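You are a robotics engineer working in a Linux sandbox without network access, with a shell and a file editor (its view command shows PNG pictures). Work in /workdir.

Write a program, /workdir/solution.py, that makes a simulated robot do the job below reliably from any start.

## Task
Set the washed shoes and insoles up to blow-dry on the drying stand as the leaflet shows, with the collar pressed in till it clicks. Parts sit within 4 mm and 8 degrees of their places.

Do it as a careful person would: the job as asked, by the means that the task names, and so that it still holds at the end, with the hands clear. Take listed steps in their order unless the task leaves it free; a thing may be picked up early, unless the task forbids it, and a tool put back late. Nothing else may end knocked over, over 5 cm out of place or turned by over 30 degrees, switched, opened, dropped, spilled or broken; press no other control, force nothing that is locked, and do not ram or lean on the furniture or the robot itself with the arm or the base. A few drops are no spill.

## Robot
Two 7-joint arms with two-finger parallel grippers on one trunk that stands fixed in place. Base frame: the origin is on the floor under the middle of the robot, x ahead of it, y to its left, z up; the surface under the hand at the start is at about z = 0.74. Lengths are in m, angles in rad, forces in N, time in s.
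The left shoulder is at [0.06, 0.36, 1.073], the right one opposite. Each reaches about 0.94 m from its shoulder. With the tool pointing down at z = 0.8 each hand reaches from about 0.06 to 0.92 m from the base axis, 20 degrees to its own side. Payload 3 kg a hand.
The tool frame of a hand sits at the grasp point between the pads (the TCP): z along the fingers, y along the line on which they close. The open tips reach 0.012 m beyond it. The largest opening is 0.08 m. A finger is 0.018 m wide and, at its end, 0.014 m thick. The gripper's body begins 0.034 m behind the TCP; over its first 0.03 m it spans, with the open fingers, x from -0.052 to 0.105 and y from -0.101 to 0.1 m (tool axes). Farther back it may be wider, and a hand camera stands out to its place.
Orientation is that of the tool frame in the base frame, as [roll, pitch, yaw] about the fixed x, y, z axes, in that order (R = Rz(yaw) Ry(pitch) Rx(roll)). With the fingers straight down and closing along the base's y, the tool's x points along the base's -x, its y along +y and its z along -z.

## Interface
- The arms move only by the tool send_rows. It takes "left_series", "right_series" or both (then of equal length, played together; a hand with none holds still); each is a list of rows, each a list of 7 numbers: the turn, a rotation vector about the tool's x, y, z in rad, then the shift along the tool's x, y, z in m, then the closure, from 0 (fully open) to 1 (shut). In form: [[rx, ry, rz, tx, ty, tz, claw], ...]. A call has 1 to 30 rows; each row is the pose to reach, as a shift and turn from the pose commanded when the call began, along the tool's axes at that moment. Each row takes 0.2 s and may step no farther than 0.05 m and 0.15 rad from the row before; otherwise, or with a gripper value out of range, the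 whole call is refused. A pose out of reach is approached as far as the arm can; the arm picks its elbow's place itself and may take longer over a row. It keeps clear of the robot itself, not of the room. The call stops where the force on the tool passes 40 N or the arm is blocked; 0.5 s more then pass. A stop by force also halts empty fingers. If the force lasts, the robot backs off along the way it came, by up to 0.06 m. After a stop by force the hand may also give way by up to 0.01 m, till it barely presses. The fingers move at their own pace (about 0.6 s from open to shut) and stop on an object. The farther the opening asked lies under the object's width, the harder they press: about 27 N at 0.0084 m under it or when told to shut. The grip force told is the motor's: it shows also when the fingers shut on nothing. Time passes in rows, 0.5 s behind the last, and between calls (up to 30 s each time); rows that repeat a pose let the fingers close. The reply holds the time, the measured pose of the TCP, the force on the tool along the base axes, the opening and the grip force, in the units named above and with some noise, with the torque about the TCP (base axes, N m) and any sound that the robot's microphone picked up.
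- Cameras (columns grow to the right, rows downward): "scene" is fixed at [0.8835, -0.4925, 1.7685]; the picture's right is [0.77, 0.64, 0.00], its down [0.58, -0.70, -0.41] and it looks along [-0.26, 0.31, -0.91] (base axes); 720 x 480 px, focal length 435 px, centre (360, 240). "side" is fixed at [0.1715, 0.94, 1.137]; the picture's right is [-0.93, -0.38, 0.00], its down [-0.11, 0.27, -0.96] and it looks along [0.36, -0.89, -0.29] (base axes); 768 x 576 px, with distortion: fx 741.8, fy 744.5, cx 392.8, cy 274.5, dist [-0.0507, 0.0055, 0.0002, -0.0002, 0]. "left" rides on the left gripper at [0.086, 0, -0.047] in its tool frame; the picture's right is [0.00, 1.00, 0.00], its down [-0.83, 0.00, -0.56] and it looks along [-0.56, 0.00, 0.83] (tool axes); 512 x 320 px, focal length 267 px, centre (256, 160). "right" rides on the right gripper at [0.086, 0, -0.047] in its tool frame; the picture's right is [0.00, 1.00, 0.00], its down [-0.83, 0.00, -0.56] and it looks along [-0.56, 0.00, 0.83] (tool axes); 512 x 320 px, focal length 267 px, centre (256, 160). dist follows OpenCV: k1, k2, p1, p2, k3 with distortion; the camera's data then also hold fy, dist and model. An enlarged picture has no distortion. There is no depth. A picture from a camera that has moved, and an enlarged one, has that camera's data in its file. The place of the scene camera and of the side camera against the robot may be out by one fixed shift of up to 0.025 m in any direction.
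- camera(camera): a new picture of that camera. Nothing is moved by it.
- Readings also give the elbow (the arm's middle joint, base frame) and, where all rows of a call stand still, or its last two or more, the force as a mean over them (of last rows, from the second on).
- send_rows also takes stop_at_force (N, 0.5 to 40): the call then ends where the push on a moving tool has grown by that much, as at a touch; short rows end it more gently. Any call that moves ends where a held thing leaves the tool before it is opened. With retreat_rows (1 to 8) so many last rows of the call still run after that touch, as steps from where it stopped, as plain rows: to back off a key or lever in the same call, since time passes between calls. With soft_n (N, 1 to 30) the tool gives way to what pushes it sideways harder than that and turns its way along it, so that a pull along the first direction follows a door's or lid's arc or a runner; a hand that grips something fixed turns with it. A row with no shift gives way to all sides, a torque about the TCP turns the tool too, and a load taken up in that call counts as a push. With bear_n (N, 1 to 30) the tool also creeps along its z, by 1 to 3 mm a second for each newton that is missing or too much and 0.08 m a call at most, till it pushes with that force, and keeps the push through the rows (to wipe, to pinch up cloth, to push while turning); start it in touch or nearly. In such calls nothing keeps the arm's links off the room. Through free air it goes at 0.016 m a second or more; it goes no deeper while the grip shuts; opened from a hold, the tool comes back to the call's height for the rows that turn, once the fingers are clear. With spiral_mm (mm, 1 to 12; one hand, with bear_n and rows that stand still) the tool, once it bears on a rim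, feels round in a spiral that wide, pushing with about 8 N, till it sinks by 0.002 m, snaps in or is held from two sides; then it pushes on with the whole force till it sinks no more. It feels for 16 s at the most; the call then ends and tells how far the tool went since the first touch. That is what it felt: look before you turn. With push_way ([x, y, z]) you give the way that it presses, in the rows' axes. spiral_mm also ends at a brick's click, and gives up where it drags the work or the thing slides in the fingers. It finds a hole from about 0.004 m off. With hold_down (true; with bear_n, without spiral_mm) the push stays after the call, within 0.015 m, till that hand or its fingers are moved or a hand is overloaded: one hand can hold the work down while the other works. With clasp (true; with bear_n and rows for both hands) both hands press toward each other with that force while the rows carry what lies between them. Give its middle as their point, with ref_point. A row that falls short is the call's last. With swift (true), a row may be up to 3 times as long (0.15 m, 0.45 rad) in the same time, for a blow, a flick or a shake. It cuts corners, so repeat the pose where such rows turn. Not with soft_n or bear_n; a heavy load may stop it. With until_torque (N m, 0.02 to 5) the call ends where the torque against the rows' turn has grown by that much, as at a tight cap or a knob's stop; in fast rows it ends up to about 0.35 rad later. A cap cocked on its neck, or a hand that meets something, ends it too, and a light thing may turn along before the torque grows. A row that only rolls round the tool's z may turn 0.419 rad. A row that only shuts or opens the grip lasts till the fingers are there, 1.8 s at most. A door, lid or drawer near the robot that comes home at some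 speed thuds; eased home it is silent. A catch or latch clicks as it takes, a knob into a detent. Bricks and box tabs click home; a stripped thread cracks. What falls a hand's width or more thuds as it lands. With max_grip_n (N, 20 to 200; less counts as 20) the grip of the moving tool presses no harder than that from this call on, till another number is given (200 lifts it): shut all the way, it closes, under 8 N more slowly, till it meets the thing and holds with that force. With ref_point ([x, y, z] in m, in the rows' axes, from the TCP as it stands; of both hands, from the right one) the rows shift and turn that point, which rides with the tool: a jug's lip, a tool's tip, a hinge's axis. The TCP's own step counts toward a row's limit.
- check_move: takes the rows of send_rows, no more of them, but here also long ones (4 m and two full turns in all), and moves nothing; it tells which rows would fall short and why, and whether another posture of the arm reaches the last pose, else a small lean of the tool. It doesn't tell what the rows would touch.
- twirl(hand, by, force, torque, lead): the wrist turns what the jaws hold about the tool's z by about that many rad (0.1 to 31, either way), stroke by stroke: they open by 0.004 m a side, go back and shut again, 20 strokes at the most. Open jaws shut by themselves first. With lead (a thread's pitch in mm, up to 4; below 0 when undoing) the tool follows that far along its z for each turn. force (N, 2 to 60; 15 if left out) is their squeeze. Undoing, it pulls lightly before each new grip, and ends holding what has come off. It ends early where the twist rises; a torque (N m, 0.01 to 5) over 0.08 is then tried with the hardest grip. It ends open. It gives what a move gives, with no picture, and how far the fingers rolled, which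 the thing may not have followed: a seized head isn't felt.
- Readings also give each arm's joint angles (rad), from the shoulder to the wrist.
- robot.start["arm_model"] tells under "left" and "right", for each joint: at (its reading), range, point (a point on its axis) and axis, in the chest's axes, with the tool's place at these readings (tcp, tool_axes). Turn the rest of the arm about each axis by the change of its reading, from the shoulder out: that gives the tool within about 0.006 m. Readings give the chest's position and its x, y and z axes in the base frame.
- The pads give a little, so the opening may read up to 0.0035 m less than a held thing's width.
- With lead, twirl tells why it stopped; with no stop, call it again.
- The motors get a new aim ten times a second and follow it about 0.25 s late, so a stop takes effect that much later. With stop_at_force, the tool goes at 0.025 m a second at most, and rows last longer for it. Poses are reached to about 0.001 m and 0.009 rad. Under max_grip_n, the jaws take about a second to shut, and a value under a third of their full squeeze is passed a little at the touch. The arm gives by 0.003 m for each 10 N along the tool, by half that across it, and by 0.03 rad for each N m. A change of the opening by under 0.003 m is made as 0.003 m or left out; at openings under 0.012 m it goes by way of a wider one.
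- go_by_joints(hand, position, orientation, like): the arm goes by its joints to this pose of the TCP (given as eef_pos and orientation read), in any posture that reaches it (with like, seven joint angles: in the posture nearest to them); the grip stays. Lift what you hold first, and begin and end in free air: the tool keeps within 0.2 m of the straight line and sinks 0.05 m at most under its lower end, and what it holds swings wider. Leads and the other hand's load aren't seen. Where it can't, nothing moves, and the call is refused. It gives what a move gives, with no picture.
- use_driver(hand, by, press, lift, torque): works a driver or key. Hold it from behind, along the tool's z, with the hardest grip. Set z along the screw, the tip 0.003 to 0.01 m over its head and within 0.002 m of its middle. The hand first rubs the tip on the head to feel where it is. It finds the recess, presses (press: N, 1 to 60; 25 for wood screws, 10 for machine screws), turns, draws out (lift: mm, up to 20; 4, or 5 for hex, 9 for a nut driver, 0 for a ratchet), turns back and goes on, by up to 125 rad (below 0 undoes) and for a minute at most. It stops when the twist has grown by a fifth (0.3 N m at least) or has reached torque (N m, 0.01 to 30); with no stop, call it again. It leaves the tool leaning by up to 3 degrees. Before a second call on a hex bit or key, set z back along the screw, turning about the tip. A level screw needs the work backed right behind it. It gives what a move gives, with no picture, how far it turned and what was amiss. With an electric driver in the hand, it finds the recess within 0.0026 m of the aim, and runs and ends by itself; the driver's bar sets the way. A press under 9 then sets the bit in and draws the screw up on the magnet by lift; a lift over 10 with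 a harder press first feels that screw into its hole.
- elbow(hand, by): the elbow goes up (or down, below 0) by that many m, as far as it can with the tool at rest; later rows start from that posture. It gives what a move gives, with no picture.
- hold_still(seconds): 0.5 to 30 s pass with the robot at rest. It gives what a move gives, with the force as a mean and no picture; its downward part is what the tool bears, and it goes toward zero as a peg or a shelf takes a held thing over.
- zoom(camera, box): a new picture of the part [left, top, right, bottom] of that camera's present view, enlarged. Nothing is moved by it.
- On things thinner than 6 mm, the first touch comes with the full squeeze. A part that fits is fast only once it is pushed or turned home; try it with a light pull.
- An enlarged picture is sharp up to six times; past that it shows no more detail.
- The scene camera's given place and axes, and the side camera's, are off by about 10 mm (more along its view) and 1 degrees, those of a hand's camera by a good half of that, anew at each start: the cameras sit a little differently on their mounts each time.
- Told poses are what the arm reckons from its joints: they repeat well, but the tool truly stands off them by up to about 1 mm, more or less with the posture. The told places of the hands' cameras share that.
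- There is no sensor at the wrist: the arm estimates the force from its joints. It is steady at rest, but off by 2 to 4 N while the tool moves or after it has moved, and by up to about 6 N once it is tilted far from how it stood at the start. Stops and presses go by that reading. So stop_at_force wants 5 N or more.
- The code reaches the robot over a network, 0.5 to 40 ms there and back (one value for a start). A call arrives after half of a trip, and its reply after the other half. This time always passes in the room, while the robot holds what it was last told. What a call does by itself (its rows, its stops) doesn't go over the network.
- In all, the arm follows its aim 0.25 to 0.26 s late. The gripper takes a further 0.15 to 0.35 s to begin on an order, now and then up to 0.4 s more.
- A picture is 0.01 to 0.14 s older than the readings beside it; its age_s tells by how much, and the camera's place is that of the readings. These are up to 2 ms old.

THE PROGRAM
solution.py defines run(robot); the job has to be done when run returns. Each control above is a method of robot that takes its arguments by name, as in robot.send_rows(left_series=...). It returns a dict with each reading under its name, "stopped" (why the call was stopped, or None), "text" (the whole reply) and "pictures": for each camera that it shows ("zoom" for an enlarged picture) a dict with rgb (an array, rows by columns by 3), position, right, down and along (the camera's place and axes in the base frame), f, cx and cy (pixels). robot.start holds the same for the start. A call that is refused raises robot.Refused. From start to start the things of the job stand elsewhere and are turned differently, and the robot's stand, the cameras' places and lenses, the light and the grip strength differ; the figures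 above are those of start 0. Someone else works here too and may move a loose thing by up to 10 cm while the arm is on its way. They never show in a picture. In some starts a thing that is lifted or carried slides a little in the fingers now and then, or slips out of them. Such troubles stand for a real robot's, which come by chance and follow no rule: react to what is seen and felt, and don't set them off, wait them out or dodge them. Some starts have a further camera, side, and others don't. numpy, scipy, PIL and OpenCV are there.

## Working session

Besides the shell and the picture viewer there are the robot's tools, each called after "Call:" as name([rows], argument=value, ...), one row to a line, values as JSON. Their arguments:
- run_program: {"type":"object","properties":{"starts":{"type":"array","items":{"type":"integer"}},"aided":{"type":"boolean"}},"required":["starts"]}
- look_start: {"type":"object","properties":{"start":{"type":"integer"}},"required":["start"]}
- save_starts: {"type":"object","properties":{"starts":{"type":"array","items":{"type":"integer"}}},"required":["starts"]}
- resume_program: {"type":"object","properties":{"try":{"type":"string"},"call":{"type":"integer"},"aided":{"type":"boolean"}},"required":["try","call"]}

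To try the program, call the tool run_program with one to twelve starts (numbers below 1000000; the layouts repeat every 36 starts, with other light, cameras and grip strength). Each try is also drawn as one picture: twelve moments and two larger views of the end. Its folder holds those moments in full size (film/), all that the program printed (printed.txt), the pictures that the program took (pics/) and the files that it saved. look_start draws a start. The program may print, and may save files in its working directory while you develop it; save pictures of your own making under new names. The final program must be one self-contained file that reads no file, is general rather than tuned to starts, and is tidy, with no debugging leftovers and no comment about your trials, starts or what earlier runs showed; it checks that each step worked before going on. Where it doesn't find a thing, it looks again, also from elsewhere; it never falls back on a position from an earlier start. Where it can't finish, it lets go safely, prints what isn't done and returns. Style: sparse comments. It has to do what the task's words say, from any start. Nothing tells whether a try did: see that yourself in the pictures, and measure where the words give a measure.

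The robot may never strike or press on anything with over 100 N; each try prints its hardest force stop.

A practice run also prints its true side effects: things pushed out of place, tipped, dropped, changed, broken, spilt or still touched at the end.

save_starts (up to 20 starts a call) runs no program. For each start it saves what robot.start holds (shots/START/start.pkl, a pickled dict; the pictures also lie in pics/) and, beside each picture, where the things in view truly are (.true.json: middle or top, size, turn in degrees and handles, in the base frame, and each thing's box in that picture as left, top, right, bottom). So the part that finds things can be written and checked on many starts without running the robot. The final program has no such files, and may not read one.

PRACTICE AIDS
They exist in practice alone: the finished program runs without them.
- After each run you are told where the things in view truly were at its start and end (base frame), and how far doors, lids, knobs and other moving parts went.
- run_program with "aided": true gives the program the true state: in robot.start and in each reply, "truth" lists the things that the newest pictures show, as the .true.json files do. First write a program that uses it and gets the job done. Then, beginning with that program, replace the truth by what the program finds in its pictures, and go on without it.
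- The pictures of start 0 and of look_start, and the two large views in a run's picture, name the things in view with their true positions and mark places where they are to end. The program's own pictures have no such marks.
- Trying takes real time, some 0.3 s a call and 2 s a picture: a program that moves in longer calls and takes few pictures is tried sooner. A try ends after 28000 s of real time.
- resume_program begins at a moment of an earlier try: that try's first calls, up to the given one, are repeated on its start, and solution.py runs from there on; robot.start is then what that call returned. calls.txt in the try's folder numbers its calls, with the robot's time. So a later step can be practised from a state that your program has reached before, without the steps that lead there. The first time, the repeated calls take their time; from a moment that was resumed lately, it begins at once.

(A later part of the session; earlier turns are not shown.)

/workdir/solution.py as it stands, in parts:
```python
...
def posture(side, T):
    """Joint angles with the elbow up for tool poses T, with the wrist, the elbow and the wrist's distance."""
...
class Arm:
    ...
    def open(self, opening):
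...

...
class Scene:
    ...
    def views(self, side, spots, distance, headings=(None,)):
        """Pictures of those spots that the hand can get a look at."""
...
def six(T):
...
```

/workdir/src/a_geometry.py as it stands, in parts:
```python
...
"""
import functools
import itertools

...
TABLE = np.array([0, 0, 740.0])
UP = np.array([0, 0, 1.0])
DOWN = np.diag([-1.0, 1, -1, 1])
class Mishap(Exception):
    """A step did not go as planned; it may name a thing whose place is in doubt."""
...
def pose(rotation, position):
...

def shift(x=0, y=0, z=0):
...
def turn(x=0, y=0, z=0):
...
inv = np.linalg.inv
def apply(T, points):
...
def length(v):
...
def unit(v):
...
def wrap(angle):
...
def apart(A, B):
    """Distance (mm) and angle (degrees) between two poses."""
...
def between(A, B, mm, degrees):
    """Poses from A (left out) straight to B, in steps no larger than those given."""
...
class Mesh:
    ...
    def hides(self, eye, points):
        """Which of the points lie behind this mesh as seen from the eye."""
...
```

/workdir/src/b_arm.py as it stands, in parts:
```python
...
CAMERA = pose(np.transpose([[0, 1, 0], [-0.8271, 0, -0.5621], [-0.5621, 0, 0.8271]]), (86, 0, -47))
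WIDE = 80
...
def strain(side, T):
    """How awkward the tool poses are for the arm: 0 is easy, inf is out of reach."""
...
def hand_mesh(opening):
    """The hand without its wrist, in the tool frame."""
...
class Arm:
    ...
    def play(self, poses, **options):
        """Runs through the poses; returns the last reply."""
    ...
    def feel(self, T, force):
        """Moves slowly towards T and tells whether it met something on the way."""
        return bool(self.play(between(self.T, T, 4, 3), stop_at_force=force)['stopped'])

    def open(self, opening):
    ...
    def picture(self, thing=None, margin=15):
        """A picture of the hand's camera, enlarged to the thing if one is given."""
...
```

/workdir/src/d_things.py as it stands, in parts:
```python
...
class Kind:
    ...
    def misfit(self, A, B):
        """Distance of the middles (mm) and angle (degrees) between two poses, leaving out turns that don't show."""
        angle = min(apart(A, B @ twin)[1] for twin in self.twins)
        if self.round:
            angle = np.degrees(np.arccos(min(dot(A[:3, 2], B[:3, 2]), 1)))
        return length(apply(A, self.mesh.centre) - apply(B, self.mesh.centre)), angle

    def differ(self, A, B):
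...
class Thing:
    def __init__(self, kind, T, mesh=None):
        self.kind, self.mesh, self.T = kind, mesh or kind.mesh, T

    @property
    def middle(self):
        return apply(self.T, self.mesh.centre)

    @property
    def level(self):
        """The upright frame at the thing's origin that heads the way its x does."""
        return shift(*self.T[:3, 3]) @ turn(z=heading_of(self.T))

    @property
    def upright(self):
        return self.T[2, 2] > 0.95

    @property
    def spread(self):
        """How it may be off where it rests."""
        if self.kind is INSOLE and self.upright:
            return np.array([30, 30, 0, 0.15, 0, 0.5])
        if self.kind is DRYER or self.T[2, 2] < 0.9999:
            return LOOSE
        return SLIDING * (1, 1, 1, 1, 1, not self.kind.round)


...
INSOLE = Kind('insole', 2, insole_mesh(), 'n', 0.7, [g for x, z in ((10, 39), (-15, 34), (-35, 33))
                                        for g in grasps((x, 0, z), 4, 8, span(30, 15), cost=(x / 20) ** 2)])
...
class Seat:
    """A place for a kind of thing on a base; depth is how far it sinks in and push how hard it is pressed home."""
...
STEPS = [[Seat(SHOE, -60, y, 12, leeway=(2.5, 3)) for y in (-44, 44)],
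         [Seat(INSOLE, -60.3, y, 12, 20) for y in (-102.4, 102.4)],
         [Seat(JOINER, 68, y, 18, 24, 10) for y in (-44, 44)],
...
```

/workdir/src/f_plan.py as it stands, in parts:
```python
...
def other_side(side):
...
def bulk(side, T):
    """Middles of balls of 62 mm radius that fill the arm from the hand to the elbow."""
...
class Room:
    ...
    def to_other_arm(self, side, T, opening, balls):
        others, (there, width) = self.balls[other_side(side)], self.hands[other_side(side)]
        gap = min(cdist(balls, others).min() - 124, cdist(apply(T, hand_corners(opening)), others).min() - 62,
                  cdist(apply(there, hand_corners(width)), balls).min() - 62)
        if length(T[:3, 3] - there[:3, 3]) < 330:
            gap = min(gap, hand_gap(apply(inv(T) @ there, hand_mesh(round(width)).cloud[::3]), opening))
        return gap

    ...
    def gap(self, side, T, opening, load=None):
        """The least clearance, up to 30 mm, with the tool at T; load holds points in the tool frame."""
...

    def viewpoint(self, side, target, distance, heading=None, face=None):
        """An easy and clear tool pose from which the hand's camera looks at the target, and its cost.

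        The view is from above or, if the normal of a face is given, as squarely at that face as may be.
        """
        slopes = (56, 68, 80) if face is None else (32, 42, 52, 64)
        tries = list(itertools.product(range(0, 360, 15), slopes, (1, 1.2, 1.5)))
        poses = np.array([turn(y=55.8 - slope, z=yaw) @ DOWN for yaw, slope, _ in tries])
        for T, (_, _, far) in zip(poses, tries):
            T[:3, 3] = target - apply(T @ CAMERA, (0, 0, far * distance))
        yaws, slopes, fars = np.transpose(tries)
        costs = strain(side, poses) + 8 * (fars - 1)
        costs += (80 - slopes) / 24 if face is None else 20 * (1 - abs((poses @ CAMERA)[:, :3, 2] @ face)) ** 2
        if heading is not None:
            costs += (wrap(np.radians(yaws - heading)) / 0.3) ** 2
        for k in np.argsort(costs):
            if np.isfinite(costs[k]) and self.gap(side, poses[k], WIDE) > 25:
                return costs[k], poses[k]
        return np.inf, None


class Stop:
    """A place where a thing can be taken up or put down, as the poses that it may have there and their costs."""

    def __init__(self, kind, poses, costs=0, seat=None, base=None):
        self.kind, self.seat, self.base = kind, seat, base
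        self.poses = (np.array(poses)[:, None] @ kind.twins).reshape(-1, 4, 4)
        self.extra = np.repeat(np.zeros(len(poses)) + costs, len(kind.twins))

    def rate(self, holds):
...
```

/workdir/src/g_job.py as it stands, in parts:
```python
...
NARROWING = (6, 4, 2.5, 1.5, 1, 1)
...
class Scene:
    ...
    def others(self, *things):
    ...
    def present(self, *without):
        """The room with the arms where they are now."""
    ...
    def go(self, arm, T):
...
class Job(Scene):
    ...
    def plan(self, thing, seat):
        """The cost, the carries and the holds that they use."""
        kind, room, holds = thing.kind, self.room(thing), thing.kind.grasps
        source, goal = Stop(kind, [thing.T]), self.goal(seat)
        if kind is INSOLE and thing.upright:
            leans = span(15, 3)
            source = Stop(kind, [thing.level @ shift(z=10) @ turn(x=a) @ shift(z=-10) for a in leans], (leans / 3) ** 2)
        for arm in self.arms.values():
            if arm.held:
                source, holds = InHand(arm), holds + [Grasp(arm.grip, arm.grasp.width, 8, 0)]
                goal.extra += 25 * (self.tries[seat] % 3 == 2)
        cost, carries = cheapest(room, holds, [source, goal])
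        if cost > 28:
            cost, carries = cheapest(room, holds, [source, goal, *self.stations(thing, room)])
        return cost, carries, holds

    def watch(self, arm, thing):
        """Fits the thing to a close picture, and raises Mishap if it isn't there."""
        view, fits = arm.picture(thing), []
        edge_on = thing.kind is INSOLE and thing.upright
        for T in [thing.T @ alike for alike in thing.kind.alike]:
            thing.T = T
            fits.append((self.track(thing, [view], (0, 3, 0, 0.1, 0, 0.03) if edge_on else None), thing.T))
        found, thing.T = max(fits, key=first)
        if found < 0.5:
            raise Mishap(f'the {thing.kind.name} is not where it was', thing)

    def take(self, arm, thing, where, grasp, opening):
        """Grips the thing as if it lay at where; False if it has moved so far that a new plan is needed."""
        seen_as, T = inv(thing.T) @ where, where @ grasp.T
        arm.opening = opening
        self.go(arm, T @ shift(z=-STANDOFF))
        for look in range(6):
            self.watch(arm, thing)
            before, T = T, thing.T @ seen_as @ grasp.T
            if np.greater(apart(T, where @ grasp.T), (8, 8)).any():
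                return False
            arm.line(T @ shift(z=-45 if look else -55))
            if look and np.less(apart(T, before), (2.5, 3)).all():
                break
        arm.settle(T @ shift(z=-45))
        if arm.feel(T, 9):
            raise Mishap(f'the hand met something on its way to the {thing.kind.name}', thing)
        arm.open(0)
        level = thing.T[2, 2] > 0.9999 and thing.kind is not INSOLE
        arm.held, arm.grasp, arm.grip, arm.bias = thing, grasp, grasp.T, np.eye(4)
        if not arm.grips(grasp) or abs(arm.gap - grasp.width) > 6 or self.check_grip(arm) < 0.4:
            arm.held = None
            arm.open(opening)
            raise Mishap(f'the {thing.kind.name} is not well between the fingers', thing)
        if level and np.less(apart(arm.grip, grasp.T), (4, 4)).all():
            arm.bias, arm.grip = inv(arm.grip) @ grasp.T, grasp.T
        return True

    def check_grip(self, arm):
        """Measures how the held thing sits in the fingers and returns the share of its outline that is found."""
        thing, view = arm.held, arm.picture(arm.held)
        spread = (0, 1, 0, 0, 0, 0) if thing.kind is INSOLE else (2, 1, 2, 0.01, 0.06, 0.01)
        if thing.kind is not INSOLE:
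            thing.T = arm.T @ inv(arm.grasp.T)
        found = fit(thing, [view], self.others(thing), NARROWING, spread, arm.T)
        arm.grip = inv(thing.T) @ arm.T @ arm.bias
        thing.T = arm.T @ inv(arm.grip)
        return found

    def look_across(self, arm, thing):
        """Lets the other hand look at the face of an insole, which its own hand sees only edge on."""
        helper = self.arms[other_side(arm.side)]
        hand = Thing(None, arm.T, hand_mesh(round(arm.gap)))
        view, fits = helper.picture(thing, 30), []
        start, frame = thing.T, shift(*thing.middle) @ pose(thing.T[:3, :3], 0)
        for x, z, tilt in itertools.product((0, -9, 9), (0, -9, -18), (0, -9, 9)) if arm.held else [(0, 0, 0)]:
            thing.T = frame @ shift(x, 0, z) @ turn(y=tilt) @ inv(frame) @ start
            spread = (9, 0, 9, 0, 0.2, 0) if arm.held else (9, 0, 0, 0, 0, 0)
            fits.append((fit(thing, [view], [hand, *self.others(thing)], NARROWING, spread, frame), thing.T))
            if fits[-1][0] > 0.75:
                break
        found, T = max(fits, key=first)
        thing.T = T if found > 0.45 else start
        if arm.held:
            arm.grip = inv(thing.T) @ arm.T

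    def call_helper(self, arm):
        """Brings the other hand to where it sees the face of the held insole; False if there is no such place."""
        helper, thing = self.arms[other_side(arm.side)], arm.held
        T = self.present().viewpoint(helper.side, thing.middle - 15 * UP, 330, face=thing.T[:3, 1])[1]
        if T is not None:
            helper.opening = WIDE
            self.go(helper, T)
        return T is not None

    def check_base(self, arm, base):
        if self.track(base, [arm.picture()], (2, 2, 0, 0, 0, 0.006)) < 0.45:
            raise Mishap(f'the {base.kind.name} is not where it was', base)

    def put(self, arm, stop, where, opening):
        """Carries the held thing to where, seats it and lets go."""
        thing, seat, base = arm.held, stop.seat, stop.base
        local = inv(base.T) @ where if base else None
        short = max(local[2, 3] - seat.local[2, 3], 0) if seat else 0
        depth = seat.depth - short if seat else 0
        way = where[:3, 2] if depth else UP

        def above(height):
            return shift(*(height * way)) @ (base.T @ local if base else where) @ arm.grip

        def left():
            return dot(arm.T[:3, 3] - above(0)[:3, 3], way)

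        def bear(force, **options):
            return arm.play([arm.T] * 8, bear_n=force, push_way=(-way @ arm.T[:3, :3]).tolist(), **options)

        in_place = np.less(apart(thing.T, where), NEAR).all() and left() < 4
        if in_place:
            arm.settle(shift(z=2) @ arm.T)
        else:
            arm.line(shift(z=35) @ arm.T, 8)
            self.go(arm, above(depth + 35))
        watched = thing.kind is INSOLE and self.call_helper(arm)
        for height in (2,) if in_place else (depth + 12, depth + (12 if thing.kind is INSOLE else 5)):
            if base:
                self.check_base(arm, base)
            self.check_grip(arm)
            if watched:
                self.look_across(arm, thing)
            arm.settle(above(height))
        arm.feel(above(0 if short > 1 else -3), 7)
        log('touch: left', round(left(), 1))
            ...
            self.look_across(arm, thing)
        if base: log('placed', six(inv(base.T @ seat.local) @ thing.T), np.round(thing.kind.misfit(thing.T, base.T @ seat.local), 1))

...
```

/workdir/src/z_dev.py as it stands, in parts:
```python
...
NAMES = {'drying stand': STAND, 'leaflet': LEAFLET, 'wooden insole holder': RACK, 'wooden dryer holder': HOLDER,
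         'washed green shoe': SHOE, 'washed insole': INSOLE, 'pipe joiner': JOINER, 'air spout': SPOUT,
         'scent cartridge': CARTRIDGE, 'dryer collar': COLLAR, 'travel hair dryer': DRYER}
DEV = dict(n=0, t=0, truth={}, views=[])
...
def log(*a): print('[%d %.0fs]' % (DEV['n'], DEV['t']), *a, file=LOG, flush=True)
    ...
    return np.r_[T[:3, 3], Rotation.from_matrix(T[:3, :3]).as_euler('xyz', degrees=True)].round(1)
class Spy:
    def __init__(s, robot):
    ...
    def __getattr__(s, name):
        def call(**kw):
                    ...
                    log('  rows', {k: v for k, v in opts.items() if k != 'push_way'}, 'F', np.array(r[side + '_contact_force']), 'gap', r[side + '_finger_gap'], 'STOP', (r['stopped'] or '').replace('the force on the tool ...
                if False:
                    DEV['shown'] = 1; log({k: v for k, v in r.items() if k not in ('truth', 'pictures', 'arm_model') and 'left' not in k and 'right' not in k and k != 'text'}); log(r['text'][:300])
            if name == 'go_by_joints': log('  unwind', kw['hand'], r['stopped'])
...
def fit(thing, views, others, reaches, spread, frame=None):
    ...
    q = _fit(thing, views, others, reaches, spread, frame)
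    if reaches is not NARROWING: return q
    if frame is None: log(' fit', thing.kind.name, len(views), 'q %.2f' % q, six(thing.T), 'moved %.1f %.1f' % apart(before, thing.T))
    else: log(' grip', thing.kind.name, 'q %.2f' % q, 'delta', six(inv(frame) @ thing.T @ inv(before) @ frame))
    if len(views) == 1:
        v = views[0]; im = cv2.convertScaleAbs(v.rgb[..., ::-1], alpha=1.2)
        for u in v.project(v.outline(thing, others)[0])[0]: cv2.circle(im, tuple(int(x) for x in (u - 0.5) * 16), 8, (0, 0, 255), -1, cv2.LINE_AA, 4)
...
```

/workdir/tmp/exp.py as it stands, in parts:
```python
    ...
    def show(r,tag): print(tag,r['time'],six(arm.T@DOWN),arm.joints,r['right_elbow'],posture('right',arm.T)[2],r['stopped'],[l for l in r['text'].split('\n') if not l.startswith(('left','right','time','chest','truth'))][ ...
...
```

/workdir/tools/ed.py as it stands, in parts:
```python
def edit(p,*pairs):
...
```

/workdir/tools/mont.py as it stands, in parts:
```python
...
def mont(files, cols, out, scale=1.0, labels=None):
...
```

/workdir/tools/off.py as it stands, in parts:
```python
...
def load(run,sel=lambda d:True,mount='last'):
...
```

```bash
cd /workdir && cat tools/ed.py && cp solution.py tmp/sol_keep.py && cat tools/state.py && cat tools/off.py && grep -n "" runs/020_start1/calls.txt | sed -n 100,108p | cut -c1-200; ls runs/020_start1; cat > tmp/v.py <<'E'
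import pickle,sys,numpy as np
import solution as S
for r,a,b in (('020_start0',107,110),('020_start1',100,113),('020_start2',160,176),('020_start4',128,168)):
  V=pickle.load(open(f'runs/{r}/views.pkl','rb'))
  for v in V:
    if a<=v['n']<=b and v['side']=='right': print(r,v['n'],v['side'],S.six(v['T']@S.DOWN),S.posture(v['side'],v['T'])[0].round(2),S.posture(v['side'],v['T'])[3])
E
./py tmp/v.py
```

```text
def edit(p,*pairs):
    p='/workdir/src/'+p; s=open(p).read()
    for a,b in pairs:
        assert a in s,(p,a[:70]); s=s.replace(a,b)
    open(p,'w').write(s)
def cut(p,a,b,new):
    p='/workdir/src/'+p; s=open(p).read(); i=s.index(a); j=s.index(b,i) if b else len(s)
    open(p,'w').write(s[:i]+new+s[j:])
from tools.off import *
def job_at(run, i=-1):
    D=pickle.load(open(f'/workdir/runs/{run}/views.pkl','rb')); d=D[i]
    job=Job.__new__(Job); job.things=[Thing(BYNAME[n],T.copy()) for n,T,h in d['things']]
    job.table=Table(); job.table.clear=0
    arms,V=load(run,lambda d:d['i']<4,None)
    locate_fingers(arms['left'],V); arms['left'].white=white_of(V); job.table.measure(V)
    job.arms=arms; job.tries=dict.fromkeys(SEATS,0); job.clicked=True
    for a in arms.values(): a.T=PARK[a.side]; a.opening=a.gap=80
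    return job
import sys; sys.path.insert(0,'/workdir')
import pickle,warnings; warnings.filterwarnings('ignore')
import solution as S
from solution import *
S.log=lambda *a: print(*a)
BYNAME={k.name:k for k in NAMES.values()}
class FArm: pass
def load(run,sel=lambda d:True,mount='last'):
    D=pickle.load(open(f'/workdir/runs/{run}/views.pkl','rb')); arms={}
    for side in SIDES:
        a=arms[side]=FArm(); a.side=side; a.held=None
        ms=[d['mount'] for d in D if d['side']==side]; a.mount=ms[-1] if mount=='last' and ms else np.eye(4)
    V=[]
    for i,d in enumerate(D):
        d['i']=i
        if not sel(d): continue
        a=arms[d['side']]; a.T=d['T']; a.gap=d['gap']
        v=View(a,dict(rgb=cv2.imdecode(np.frombuffer(d['png'],np.uint8),1),f=d['f'],cx=d['cx'],cy=d['cy'])); v.d=d; V.append(v)
    return arms,V
def things_of(v): return [Thing(BYNAME[n],T.copy()) for n,T,h in v.d['things']]
100:100 168.3 s send_rows
101:101 168.4 s camera
102:102 169.9 s send_rows
103:103 173.9 s send_rows
104:104 178.3 s send_rows
105:105 183.5 s send_rows
106:106 185.0 s send_rows
107:107 186.2 s send_rows
108:108 193.2 s send_rows
calls.txt
film
film.png
fit_035_shoe.jpg
fit_037_shoe.jpg
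fit_044_shoe.jpg
fit_047_stand.jpg
fit_048_shoe.jpg
fit_052_stand.jpg
fit_053_shoe.jpg
fit_060_stand.jpg
fit_061_shoe.jpg
fit_063_shoe.jpg
fit_065_shoe.jpg
fit_072_shoe.jpg
fit_076_stand.jpg
fit_077_shoe.jpg
fit_081_stand.jpg
fit_082_shoe.jpg
fit_089_stand.jpg
fit_090_shoe.jpg
fit_092_insole.jpg
fit_094_insole.jpg
fit_101_insole.jpg
fit_110_stand.jpg
fit_111_insole.jpg
fit_112_insole.jpg
fit_116_stand.jpg
fit_117_insole.jpg
fit_118_insole.jpg
fit_124_stand.jpg
fit_125_insole.jpg
fit_126_insole.jpg
log.txt
pics
printed.txt
solution.py
views.pkl
020_start0 109 right [501.  -24.8 289.4  -0.1  -8.   75.1] [ 0.63  0.01  0.    2.2   0.11  0.83 -0.74] 469.23367229414015
020_start1 112 right [774.3  11.6 391.7  -0.   24.  180. ] [ 0.52  0.65  0.    1.09 -0.23  1.04 -2.56] 684.7077845127238
020_start2 169 right [667.2 -64.6 338.5  -0.2  -7.9  30. ] [ 0.45  0.31  0.    1.67  0.01  1.02 -0.07] 593.7633650113371
020_start2 175 right [667.2 -64.6 338.5  -0.2  -7.9  30. ] [ 0.45  0.31  0.    1.67  0.01  1.02 -0.07] 593.7633650113371
020_start4 132 right [654.4 -23.5 341.1   0.3  -7.9  11.9] [ 0.52  0.34  0.    1.63 -0.04  1.05  0.33] 603.1131657177307
020_start4 138 right [654.4 -23.5 341.1   0.3  -7.9  11.9] [ 0.52  0.34  0.    1.63 -0.04  1.05  0.33] 603.1131657177307
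020_start4 147 right [654.4 -23.5 341.1   0.3  -7.9  11.9] [ 0.52  0.34  0.    1.63 -0.04  1.05  0.33] 603.1131657177307
020_start4 166 right [744.8 -62.6 291.6   0.   -7.9 150. ] [ 0.38  0.8   0.    0.96  0.11  1.47 -2.25] 697.6505753579459
```

```bash
cd /workdir && cat > tmp/v.py <<'E'
import pickle,sys,numpy as np
import solution as S
from tools.mont import mont
import cv2
V=pickle.load(open(f'runs/020_start4/views.pkl','rb'))
ims=[]
for v in V[:15]:
    C=v['T']@S.CAMERA
    print(v['n'],v['side'],S.six(v['T']@S.DOWN),'slope %.0f'%np.degrees(np.arcsin(-C[2,2])), C[:3,3].round())
    ims.append(cv2.imdecode(np.frombuffer(v['png'],np.uint8),1)[...,::-1].copy())
mont(ims,4,'tmp/m.jpg',0.7)
E
./py tmp/v.py; grep -n "55.8" bak/src1/* bak/src2/*
```

```text
3 left [391.5 266.3 307.7   0.1  -0.4 -60.1] slope 55 [348. 341. 354.]
5 left [741.3 265.9 307.4  -0.   -0.3 -60. ] slope 56 [698. 341. 354.]
7 left [684.4 478.4 308.6   0.1   0.  -29.9] slope 56 [610. 521. 356.]
9 left [334.2 479.  308.5   0.2   0.  -29.9] slope 56 [260. 522. 355.]
12 right [ 392.2 -265.3  308.3    0.2    0.    59.7] slope 56 [ 349. -340.  355.]
14 right [ 741.2 -265.   309.    -0.    -0.2   60.1] slope 56 [ 698. -340.  356.]
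16 right [ 684.5 -478.7  307.3   -0.2   -0.4   30.3] slope 55 [ 610. -522.  354.]
18 right [ 334.4 -476.6  308.4   -0.1   -0.3   29.8] slope 56 [ 260. -519.  355.]
20 right [647.   63.2 222.3   0.1 -11.7 -45.3] slope 44 [581. 130. 251.]
22 right [573.4 -86.7 186.3  -0.2 -24.3  15.4] slope 32 [ 479. -112.  194.]
24 right [ 748.7 -222.9  186.1    0.2  -24.3   89.9] slope 32 [ 749. -321.  194.]
28 left [749.7 144.9 186.6   0.3 -23.9 -90.3] slope 32 [750. 243. 195.]
30 left [573.5   7.6 186.8  -0.4 -24.1 -14.7] slope 32 [479.  33. 195.]
33 left [ 646.8 -142.   220.7    0.1  -12.5   45. ] slope 43 [ 580. -209.  248.]
35 left [736.6 273.3 122.7   9.9   0.  -84.4] slope 55 [720. 358. 169.]
bak/src1/f_plan.py:97:        poses = np.array([turn(y=55.8 - slope, z=yaw) @ DOWN for yaw, slope, _ in tries])
bak/src2/f_plan.py:138:        poses = np.array([turn(y=55.8 - slope, z=yaw) @ DOWN for yaw, slope, _ in tries])
```

View /workdir/tmp/m.jpg

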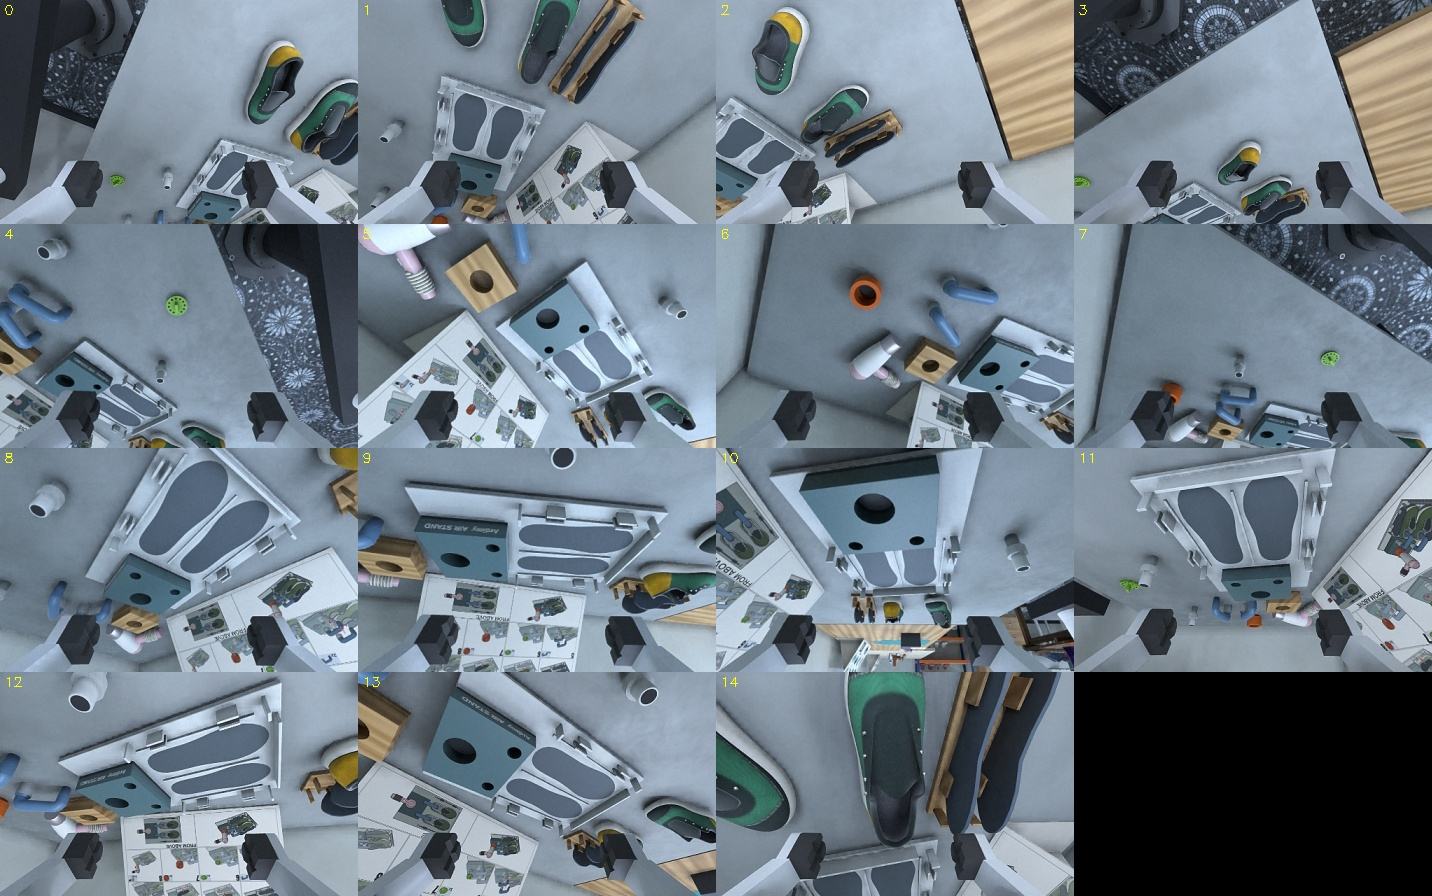

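```bash
cd /workdir && cat > tmp/e.py <<'E'
from tools.ed import *
cut('f_plan.py','    def viewpoint(','class Stop:','''    def viewpoint(self, side, target, distance, heading=None, slopes=(32, 44, 56), rate=None):
        """An easy and clear tool pose from which the hand's camera looks at the target, and its cost.

        rate, if given, tells what the view from a place of the camera adds to the cost.
        """
        tries = list(itertools.product(range(0, 360, 15), slopes, (1, 1.2, 1.5)))
        poses = np.array([turn(y=slope - 55.8, z=yaw) @ DOWN for yaw, slope, _ in tries])
        for T, (_, _, far) in zip(poses, tries):
            T[:3, 3] = target - apply(T @ CAMERA, (0, 0, far * distance))
        yaws, slopes, fars = np.transpose(tries)
        costs = strain(side, poses) + 8 * (fars - 1) + (slopes - slopes.min()) / 24
        if heading is not None:
            costs += (wrap(np.radians(yaws - heading)) / 0.3) ** 2
        for k in np.flatnonzero(np.isfinite(costs)) if rate else ():
            costs[k] += rate(poses[k])
        for k in np.argsort(costs):
            if np.isfinite(costs[k]) and self.gap(side, poses[k], WIDE) > 25:
                return costs[k], poses[k]
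        return np.inf, None


''')
edit('f_plan.py',("rate, if given, tells what the view from a place of the camera adds to the cost.","rate, if given, tells what a tool pose adds to the cost."),
("""        gap = min(cdist(balls, others).min() - 124,""","""        gap = min(cdist(balls, others).min() - 124,"""))
edit('b_arm.py',('''        return bool(self.play(between(self.T, T, 4, 3), stop_at_force=force)['stopped'])
''','''        for _ in range(2):
            if self.play(between(self.T, T, 4, 3), stop_at_force=force)['stopped']:
                return True
            if apart(self.T, T)[0] < 2.5:
                return False
        raise Mishap(f'the {self.side} arm fell short')
'''))
edit('d_things.py',('''    @property
    def upright(self):
        return self.T[2, 2] > 0.95
''','''    @property
    def on_edge(self):
        return self.kind is INSOLE and self.T[2, 2] > 0.95
'''),("if self.kind is INSOLE and self.upright:","if self.on_edge:"),
('''        return length(apply(A, self.mesh.centre) - apply(B, self.mesh.centre)), angle
''','''        offset = apply(inv(B) @ A, self.mesh.centre) - self.mesh.centre
        return length(offset * (1, 0.4 if self is INSOLE else 1, 1)), angle
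'''),
('''"""Distance of the middles (mm) and angle (degrees) between two poses, leaving out turns that don't show."""''',
 '''"""Distance of the middles (mm) and angle (degrees) between two poses.

        Turns that don't show are left out, and an insole's lean in its slot counts for little.
        """'''),
("Seat(INSOLE, -60.3, y, 12, 20)","Seat(INSOLE, -60.3, y, 12, 20, leeway=(3.4, 10))"))
edit('g_job.py',("if kind is INSOLE and thing.upright:","if thing.on_edge:"),
('''        edge_on = thing.kind is INSOLE and thing.upright
''','''        spread, least = ((0, 3, 0, 0.1, 0, 0.03), 0.3) if thing.on_edge else (None, 0.5)
'''),("(0, 3, 0, 0.1, 0, 0.03) if edge_on else None), thing.T))","spread), thing.T))"),("if found < 0.5:\n            raise Mishap(f'the {thing.kind.name} is not where","if found < least:\n            raise Mishap(f'the {thing.kind.name} is not where"),
('''        seen_as, T = inv(thing.T) @ where, where @ grasp.T
''','''        def frame():
            return thing.level if thing.on_edge else thing.T

        seen_as, T = inv(frame()) @ where, where @ grasp.T
'''),("before, T = T, thing.T @ seen_as @ grasp.T","before, T = T, frame() @ seen_as @ grasp.T"),
('''        if thing.kind is not INSOLE:
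            thing.T = arm.T @ inv(arm.grasp.T)
''','''        thing.T = arm.T @ inv(arm.grip if thing.kind is INSOLE else arm.grasp.T)
'''),
("abs(arm.gap - grasp.width) > 6 or self.check_grip(arm) < 0.4:","abs(arm.gap - grasp.width) > 6 or self.check_grip(arm) < 0.3:"),
('''        if watched:
            self.look_across(arm, thing)
        if base: log''','''        if base: log'''),("self.look_across(arm, thing)","self.look_across(arm)"))
cut('g_job.py','    def look_across(','    def check_base(','''    def call_helper(self, arm):
        """Brings the other hand to where it sees the face of the held insole; False if that fails."""
        helper, thing, room = self.arms[other_side(arm.side)], arm.held, self.present()
        rim = apply(inv(arm.grip), thing.mesh.hull)

        def rate(T):
            eye = apply(inv(arm.T) @ T, CAMERA[:3, 3])
            hidden = hand_mesh(round(arm.gap)).hides(eye, rim).mean()
            crowded = max(110 - room.to_other_arm(helper.side, T, WIDE, bulk(helper.side, T)), 0)
            return 40 * hidden + 30 * (1 - abs(unit(eye)[1])) ** 2 + (crowded / 25) ** 2

        T = room.viewpoint(helper.side, thing.middle - 15 * UP, 340, slopes=(20, 32, 44), rate=rate)[1]
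        if T is None:
            return False
        helper.opening = WIDE
        with contextlib.suppress(Mishap):
            self.go(helper, T)
        return apart(helper.T, T)[0] < 80

    def look_across(self, arm):
        """Measures with the other hand how an insole sits in the fingers; its own hand sees it only edge on."""
        thing, hand = arm.held, Thing(None, arm.T, hand_mesh(round(arm.gap)))
        view, fits = self.arms[other_side(arm.side)].picture(thing, 30), []
        start, frame = thing.T, pose(thing.T[:3, :3], arm.T[:3, 3])
        for z, tilt, x in itertools.product((0, -9, -18, 9), (0, -9, 9, -18, 18), (0, -9, 9)):
            thing.T = frame @ shift(x, 0, z) @ turn(y=tilt) @ inv(frame) @ start
            fits.append((fit(thing, [view], [hand, *self.others(thing)], NARROWING, (9, 0, 9, 0, 0.2, 0), frame), thing.T))
            if fits[-1][0] > 0.85:
                break
        found, T = max(fits, key=first)
        thing.T = T if found > 0.65 else start
        arm.grip = inv(thing.T) @ arm.T
        log('across', len(fits), round(found, 2), six(inv(frame) @ thing.T @ inv(start) @ frame), truth_of(thing))

''')
edit('a_geometry.py',("import functools\n","import contextlib\nimport functools\n"))
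edit('z_dev.py',("    if reaches is not NARROWING: return q\n","    if reaches is not NARROWING: return q\n    quiet = np.array_equal(spread, (9, 0, 9, 0, 0.2, 0))\n    if quiet and q < DEV.get(('q', DEV['n']), 0): return q\n    DEV['q', DEV['n']] = q\n"),
("    else: log(' grip'","    elif not quiet: log(' grip'"),
("class Spy:","""def truth_of(thing):
    c = [(np.array(t['centre']) * 1000 - TABLE, t) for t in DEV.get('now') or [] if NAMES.get(t['name']) is thing.kind]
    if not c: return ''
    p, t = min(c, key=lambda c: length(c[0] - thing.middle))
    return 'truth-est %s tilt %s/%.0f' % (((p - thing.middle) @ thing.T[:3, :3]).round(1), t['tilt'], np.degrees(np.arccos(min(1, thing.T[2, 2]))))
class Spy:"""),
("                if False:\n","""                if not r['stopped'] and 'short' in r['text']: log('  SHORT', [l[:300] for l in r['text'].split('\\n') if 'short' in l])
                if False:\n"""))
E
./py tmp/e.py; ./build.sh; grep -n "upright" src/*.py
```

```text
src/d_things.py:56:        """The upright frame at the thing's origin that heads the way its x does."""
```

Call:
run_program(starts=[0,1,2,4], aided=true)

```text
start 0: the program ran to its end; ended at 598 s after 412 calls; force stops 0; side effects: none; picture: runs/021_start0/film.png
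truly, at the start (base frame, m): drying stand middle [0.454, 0.006, 0.761], turned 167.0 degrees; washed green shoe middle [0.485, 0.389, 0.774], turned 102.0 degrees; washed insole middle [0.673, 0.359, 0.782], turned -83.0 degrees; pipe joiner middle [0.561, -0.199, 0.771], turned 19.0 degrees; air spout middle [0.573, -0.433, 0.768], turned -80.0 degrees; washed green shoe middle [0.514, 0.221, 0.774], turned 5.0 degrees; washed insole middle [0.712, 0.363, 0.782], turned -83.0 degrees; pipe joiner middle [0.362, -0.224, 0.771], turned -17.0 degrees; air spout middle [0.717, -0.106, 0.768], turned -76.0 degrees; scent cartridge middle [0.513, -0.264, 0.751], turned -13.0 degrees; travel hair dryer middle [0.813, -0.38, 0.761], turned 40.0 degrees; dryer collar middle [0.733, -0.447, 0.76], turned 90.0 degrees; wooden dryer holder middle [0.738, -0.24, 0.758], turned -90.0 degrees; wooden insole holder middle [0.694, 0.361, 0.76], turned -83.0 degrees; leaflet middle [0.894, 0.036, 0.873], turned -88.0 degrees
truly, at the end (base frame, m): drying stand middle [0.454, 0.007, 0.761], turned 167.0 degrees; washed green shoe middle [0.521, 0.036, 0.786], turned 167.0 degrees; washed insole middle [0.492, -0.109, 0.784], turned 167.0 degrees; pipe joiner middle [0.398, 0.065, 0.789], turned 72.0 degrees; air spout middle [0.417, -0.029, 0.822], turned 168.0 degrees; washed green shoe middle [0.504, -0.049, 0.786], turned 168.0 degrees; washed insole middle [0.536, 0.095, 0.784], turned 167.0 degrees; pipe joiner middle [0.379, -0.021, 0.789], turned 11.0 degrees; air spout middle [0.437, 0.056, 0.822], turned 167.0 degrees; scent cartridge middle [0.326, 0.036, 0.769], turned 167.0 degrees; travel hair dryer middle [0.367, 0.048, 0.856], turned 17.0 degrees; dryer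 collar middle [0.326, 0.036, 0.794], turned 137.0 degrees
solution.py:1600: UserWarning: Gimbal lock detected. Setting third angle to zero since it is not possible to uniquely determine all angles.
  if not self.take(arm, thing, where, holds[g], opening):
k.py", line 53, in _answer
Refused: row 2 steps farther than a row can; nothing moved

sho 1.1/0/0 sho 1.9/1/0 ins 2.0/0/5 ins 3.5/0/5 joi 0.4/0/2 joi 1.2/0/2 spo 3.8/0/4 spo 3.6/1/4 car 1.0/0/0 col 0.9/0/0 dry 83.1/-150/1
real 316 robot 598 calls 411

start 1: the program ran to its end; ended at 608 s after 448 calls; force stops 0; side effects: none; picture: runs/021_start1/film.png
truly, at the start (base frame, m): drying stand middle [0.676, -0.043, 0.761], turned -94.0 degrees; washed green shoe middle [0.442, 0.276, 0.774], turned 86.0 degrees; washed insole middle [0.764, 0.294, 0.782], turned -93.0 degrees; pipe joiner middle [0.627, -0.291, 0.771], turned 7.0 degrees; air spout middle [0.588, -0.534, 0.768], turned -28.0 degrees; washed green shoe middle [0.639, 0.277, 0.774], turned -63.0 degrees; washed insole middle [0.804, 0.292, 0.782], turned -93.0 degrees; pipe joiner middle [0.45, -0.309, 0.771], turned 118.0 degrees; air spout middle [0.467, -0.064, 0.768], turned 178.0 degrees; scent cartridge middle [0.538, -0.296, 0.751], turned 53.0 degrees; travel hair dryer middle [0.765, -0.454, 0.761], turned 96.0 degrees; dryer collar middle [0.591, -0.429, 0.76], turned -85.0 degrees; wooden dryer holder middle [0.738, -0.29, 0.758], turned -90.0 degrees; wooden insole holder middle [0.785, 0.293, 0.76], turned -93.0 degrees; leaflet middle [0.917, -0.04, 0.873], turned -90.0 degrees
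truly, at the end (base frame, m): drying stand middle [0.676, -0.043, 0.761], turned -94.0 degrees; washed green shoe middle [0.638, 0.019, 0.786], turned -92.0 degrees; washed insole middle [0.577, 0.023, 0.784], turned -94.0 degrees; pipe joiner middle [0.628, -0.108, 0.789], turned 30.0 degrees; air spout middle [0.633, -0.068, 0.822], turned -97.0 degrees; washed green shoe middle [0.723, 0.012, 0.786], turned -94.0 degrees; washed insole middle [0.78, 0.009, 0.784], turned -94.0 degrees; pipe joiner middle [0.716, -0.113, 0.789], turned 134.0 degrees; air spout middle [0.717, -0.074, 0.822], turned -92.0 degrees; scent cartridge middle [0.669, -0.176, 0.769], turned 86.0 degrees; travel hair dryer middle [0.665, -0.219, 0.855], turned -94.0 degrees; dryer collar middle [0.668, -0.175, 0.794], turned -46.0 degrees
solution.py:1600: UserWarning: Gimbal lock detected. Setting third angle to zero since it is not possible to uniquely determine all angles.
  if not self.take(arm, thing, where, holds[g], opening):
sho 1.9/2/0 sho 1.8/0/0 ins 1.9/0/5 ins 2.7/0/5 joi 0.7/0/3 joi 1.2/0/2 spo 4.6/-3/5 spo 3.6/2/4 car 2.6/0/0 col 1.2/0/0 dry 2.3/0/2
real 324 robot 608 calls 447

start 2: the program ran to its end; ended at 433 s after 362 calls; force stops 0; side effects: none; picture: runs/021_start2/film.png
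truly, at the start (base frame, m): drying stand middle [0.727, -0.035, 0.761], turned -91.0 degrees; washed green shoe middle [0.507, 0.276, 0.774], turned -135.0 degrees; washed insole middle [0.816, 0.253, 0.782], turned -89.0 degrees; pipe joiner middle [0.454, -0.32, 0.771], turned -40.0 degrees; air spout middle [0.638, -0.35, 0.768], turned 144.0 degrees; washed green shoe middle [0.697, 0.286, 0.774], turned -69.0 degrees; washed insole middle [0.856, 0.254, 0.782], turned -89.0 degrees; pipe joiner middle [0.542, 0.037, 0.771], turned 123.0 degrees; air spout middle [0.887, -0.466, 0.768], turned 172.0 degrees; scent cartridge middle [0.638, -0.456, 0.751], turned -72.0 degrees; travel hair dryer middle [0.847, -0.333, 0.817], turned -82.0 degrees; dryer collar middle [0.516, -0.164, 0.76], turned -56.0 degrees; wooden insole holder middle [0.838, 0.253, 0.76], turned -89.0 degrees
truly, at the end (base frame, m): drying stand middle [0.727, -0.035, 0.761], turned -91.0 degrees; washed green shoe middle [0.686, 0.025, 0.786], turned -90.0 degrees; washed insole middle [0.828, 0.027, 0.784], turned -91.0 degrees; pipe joiner middle [0.683, -0.102, 0.789], turned -11.0 degrees; air spout middle [0.771, -0.063, 0.822], turned -91.0 degrees; washed green shoe middle [0.774, 0.025, 0.786], turned -91.0 degrees; washed insole middle [0.624, 0.027, 0.784], turned -91.0 degrees; pipe joiner middle [0.771, -0.103, 0.789], turned 101.0 degrees; air spout middle [0.887, -0.466, 0.768], turned 172.0 degrees; scent cartridge middle [0.638, -0.456, 0.751], turned -72.0 degrees; travel hair dryer middle [0.847, -0.333, 0.817], turned -82.0 degrees; dryer collar middle [0.516, -0.164, 0.76], turned -56.0 degrees; wooden dryer holder middle [0.84, -0.288, 0.758], turned -82.0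 degrees; leaflet middle [1.005, 0.092, 0.873], turned -87.0 degrees; wooden insole holder middle [0.84, 0.253, 0.76], turned -88.0 degrees
ere is no way to bring the {kind.name} to its place')
<run_path>.Stuck: there is no way to bring the spout to its place

sho 2.0/1/0 sho 2.4/0/0 ins 1.8/0/5 ins 4.2/0/5 joi 1.2/0/0 joi 1.4/0/3 spo 88.6/0/4 spo 4.1/0/4 car 302.3/19/0 col 211.5/0/0 dry 178.6/9/2
real 248 robot 433 calls 361

start 4: the program ran to its end; ended at 775 s after 516 calls; force stops 0; side effects: none; picture: runs/021_start4/film.png
truly, at the start (base frame, m): drying stand middle [0.749, -0.039, 0.761], turned -81.0 degrees; washed green shoe middle [0.601, 0.28, 0.774], turned 116.0 degrees; washed insole middle [0.822, 0.296, 0.782], turned -91.0 degrees; pipe joiner middle [0.551, -0.071, 0.771], turned -138.0 degrees; air spout middle [0.654, -0.336, 0.768], turned -71.0 degrees; washed green shoe middle [0.75, 0.288, 0.774], turned -84.0 degrees; washed insole middle [0.862, 0.295, 0.782], turned -91.0 degrees; pipe joiner middle [0.55, -0.388, 0.771], turned 38.0 degrees; air spout middle [0.736, -0.327, 0.768], turned -112.0 degrees; scent cartridge middle [0.436, -0.193, 0.751], turned 66.0 degrees; travel hair dryer middle [0.903, -0.373, 0.761], turned 73.0 degrees; dryer collar middle [0.755, -0.499, 0.76], turned -135.0 degrees
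truly, at the end (base frame, m): drying stand middle [0.749, -0.04, 0.761], turned -81.0 degrees; washed green shoe middle [0.699, 0.012, 0.786], turned -81.0 degrees; washed insole middle [0.843, 0.035, 0.784], turned -81.0 degrees; pipe joiner middle [0.803, -0.099, 0.789], turned -144.0 degrees; air spout middle [0.684, -0.23, 0.759], turned 140.0 degrees; washed green shoe middle [0.783, 0.025, 0.786], turned -81.0 degrees; washed insole middle [0.637, 0.005, 0.784], turned -81.0 degrees; pipe joiner middle [0.716, -0.113, 0.789], turned 72.0 degrees; air spout middle [0.797, -0.061, 0.822], turned -81.0 degrees; scent cartridge middle [0.436, -0.193, 0.751], turned 66.0 degrees; travel hair dryer middle [0.903, -0.373, 0.761], turned 73.0 degrees; dryer collar middle [0.755, -0.499, 0.76], turned -135.0 degrees; leaflet middle [1.024, -0.05, 0.873], turned -93.0 degrees; wooden insole holder middle [0.845, 0.295, 0.76], turned -91.0 degrees; wooden dryer holder middle [0.838, -0.29, 0.758], turned -90.0 degrees
ere is no way to bring the {kind.name} to its place')
<run_path>.Stuck: there is no way to bring the spout to its place

sho 2.8/0/0 sho 0.9/0/0 ins 2.1/0/5 ins 2.5/0/4 joi 1.1/0/0 joi 1.3/0/2 spo 88.2/0/4 spo 3.4/0/4 car 334.9/-33/0 col 330.7/0/0 dry 225.4/154/85
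real 437 robot 775 calls 515
```

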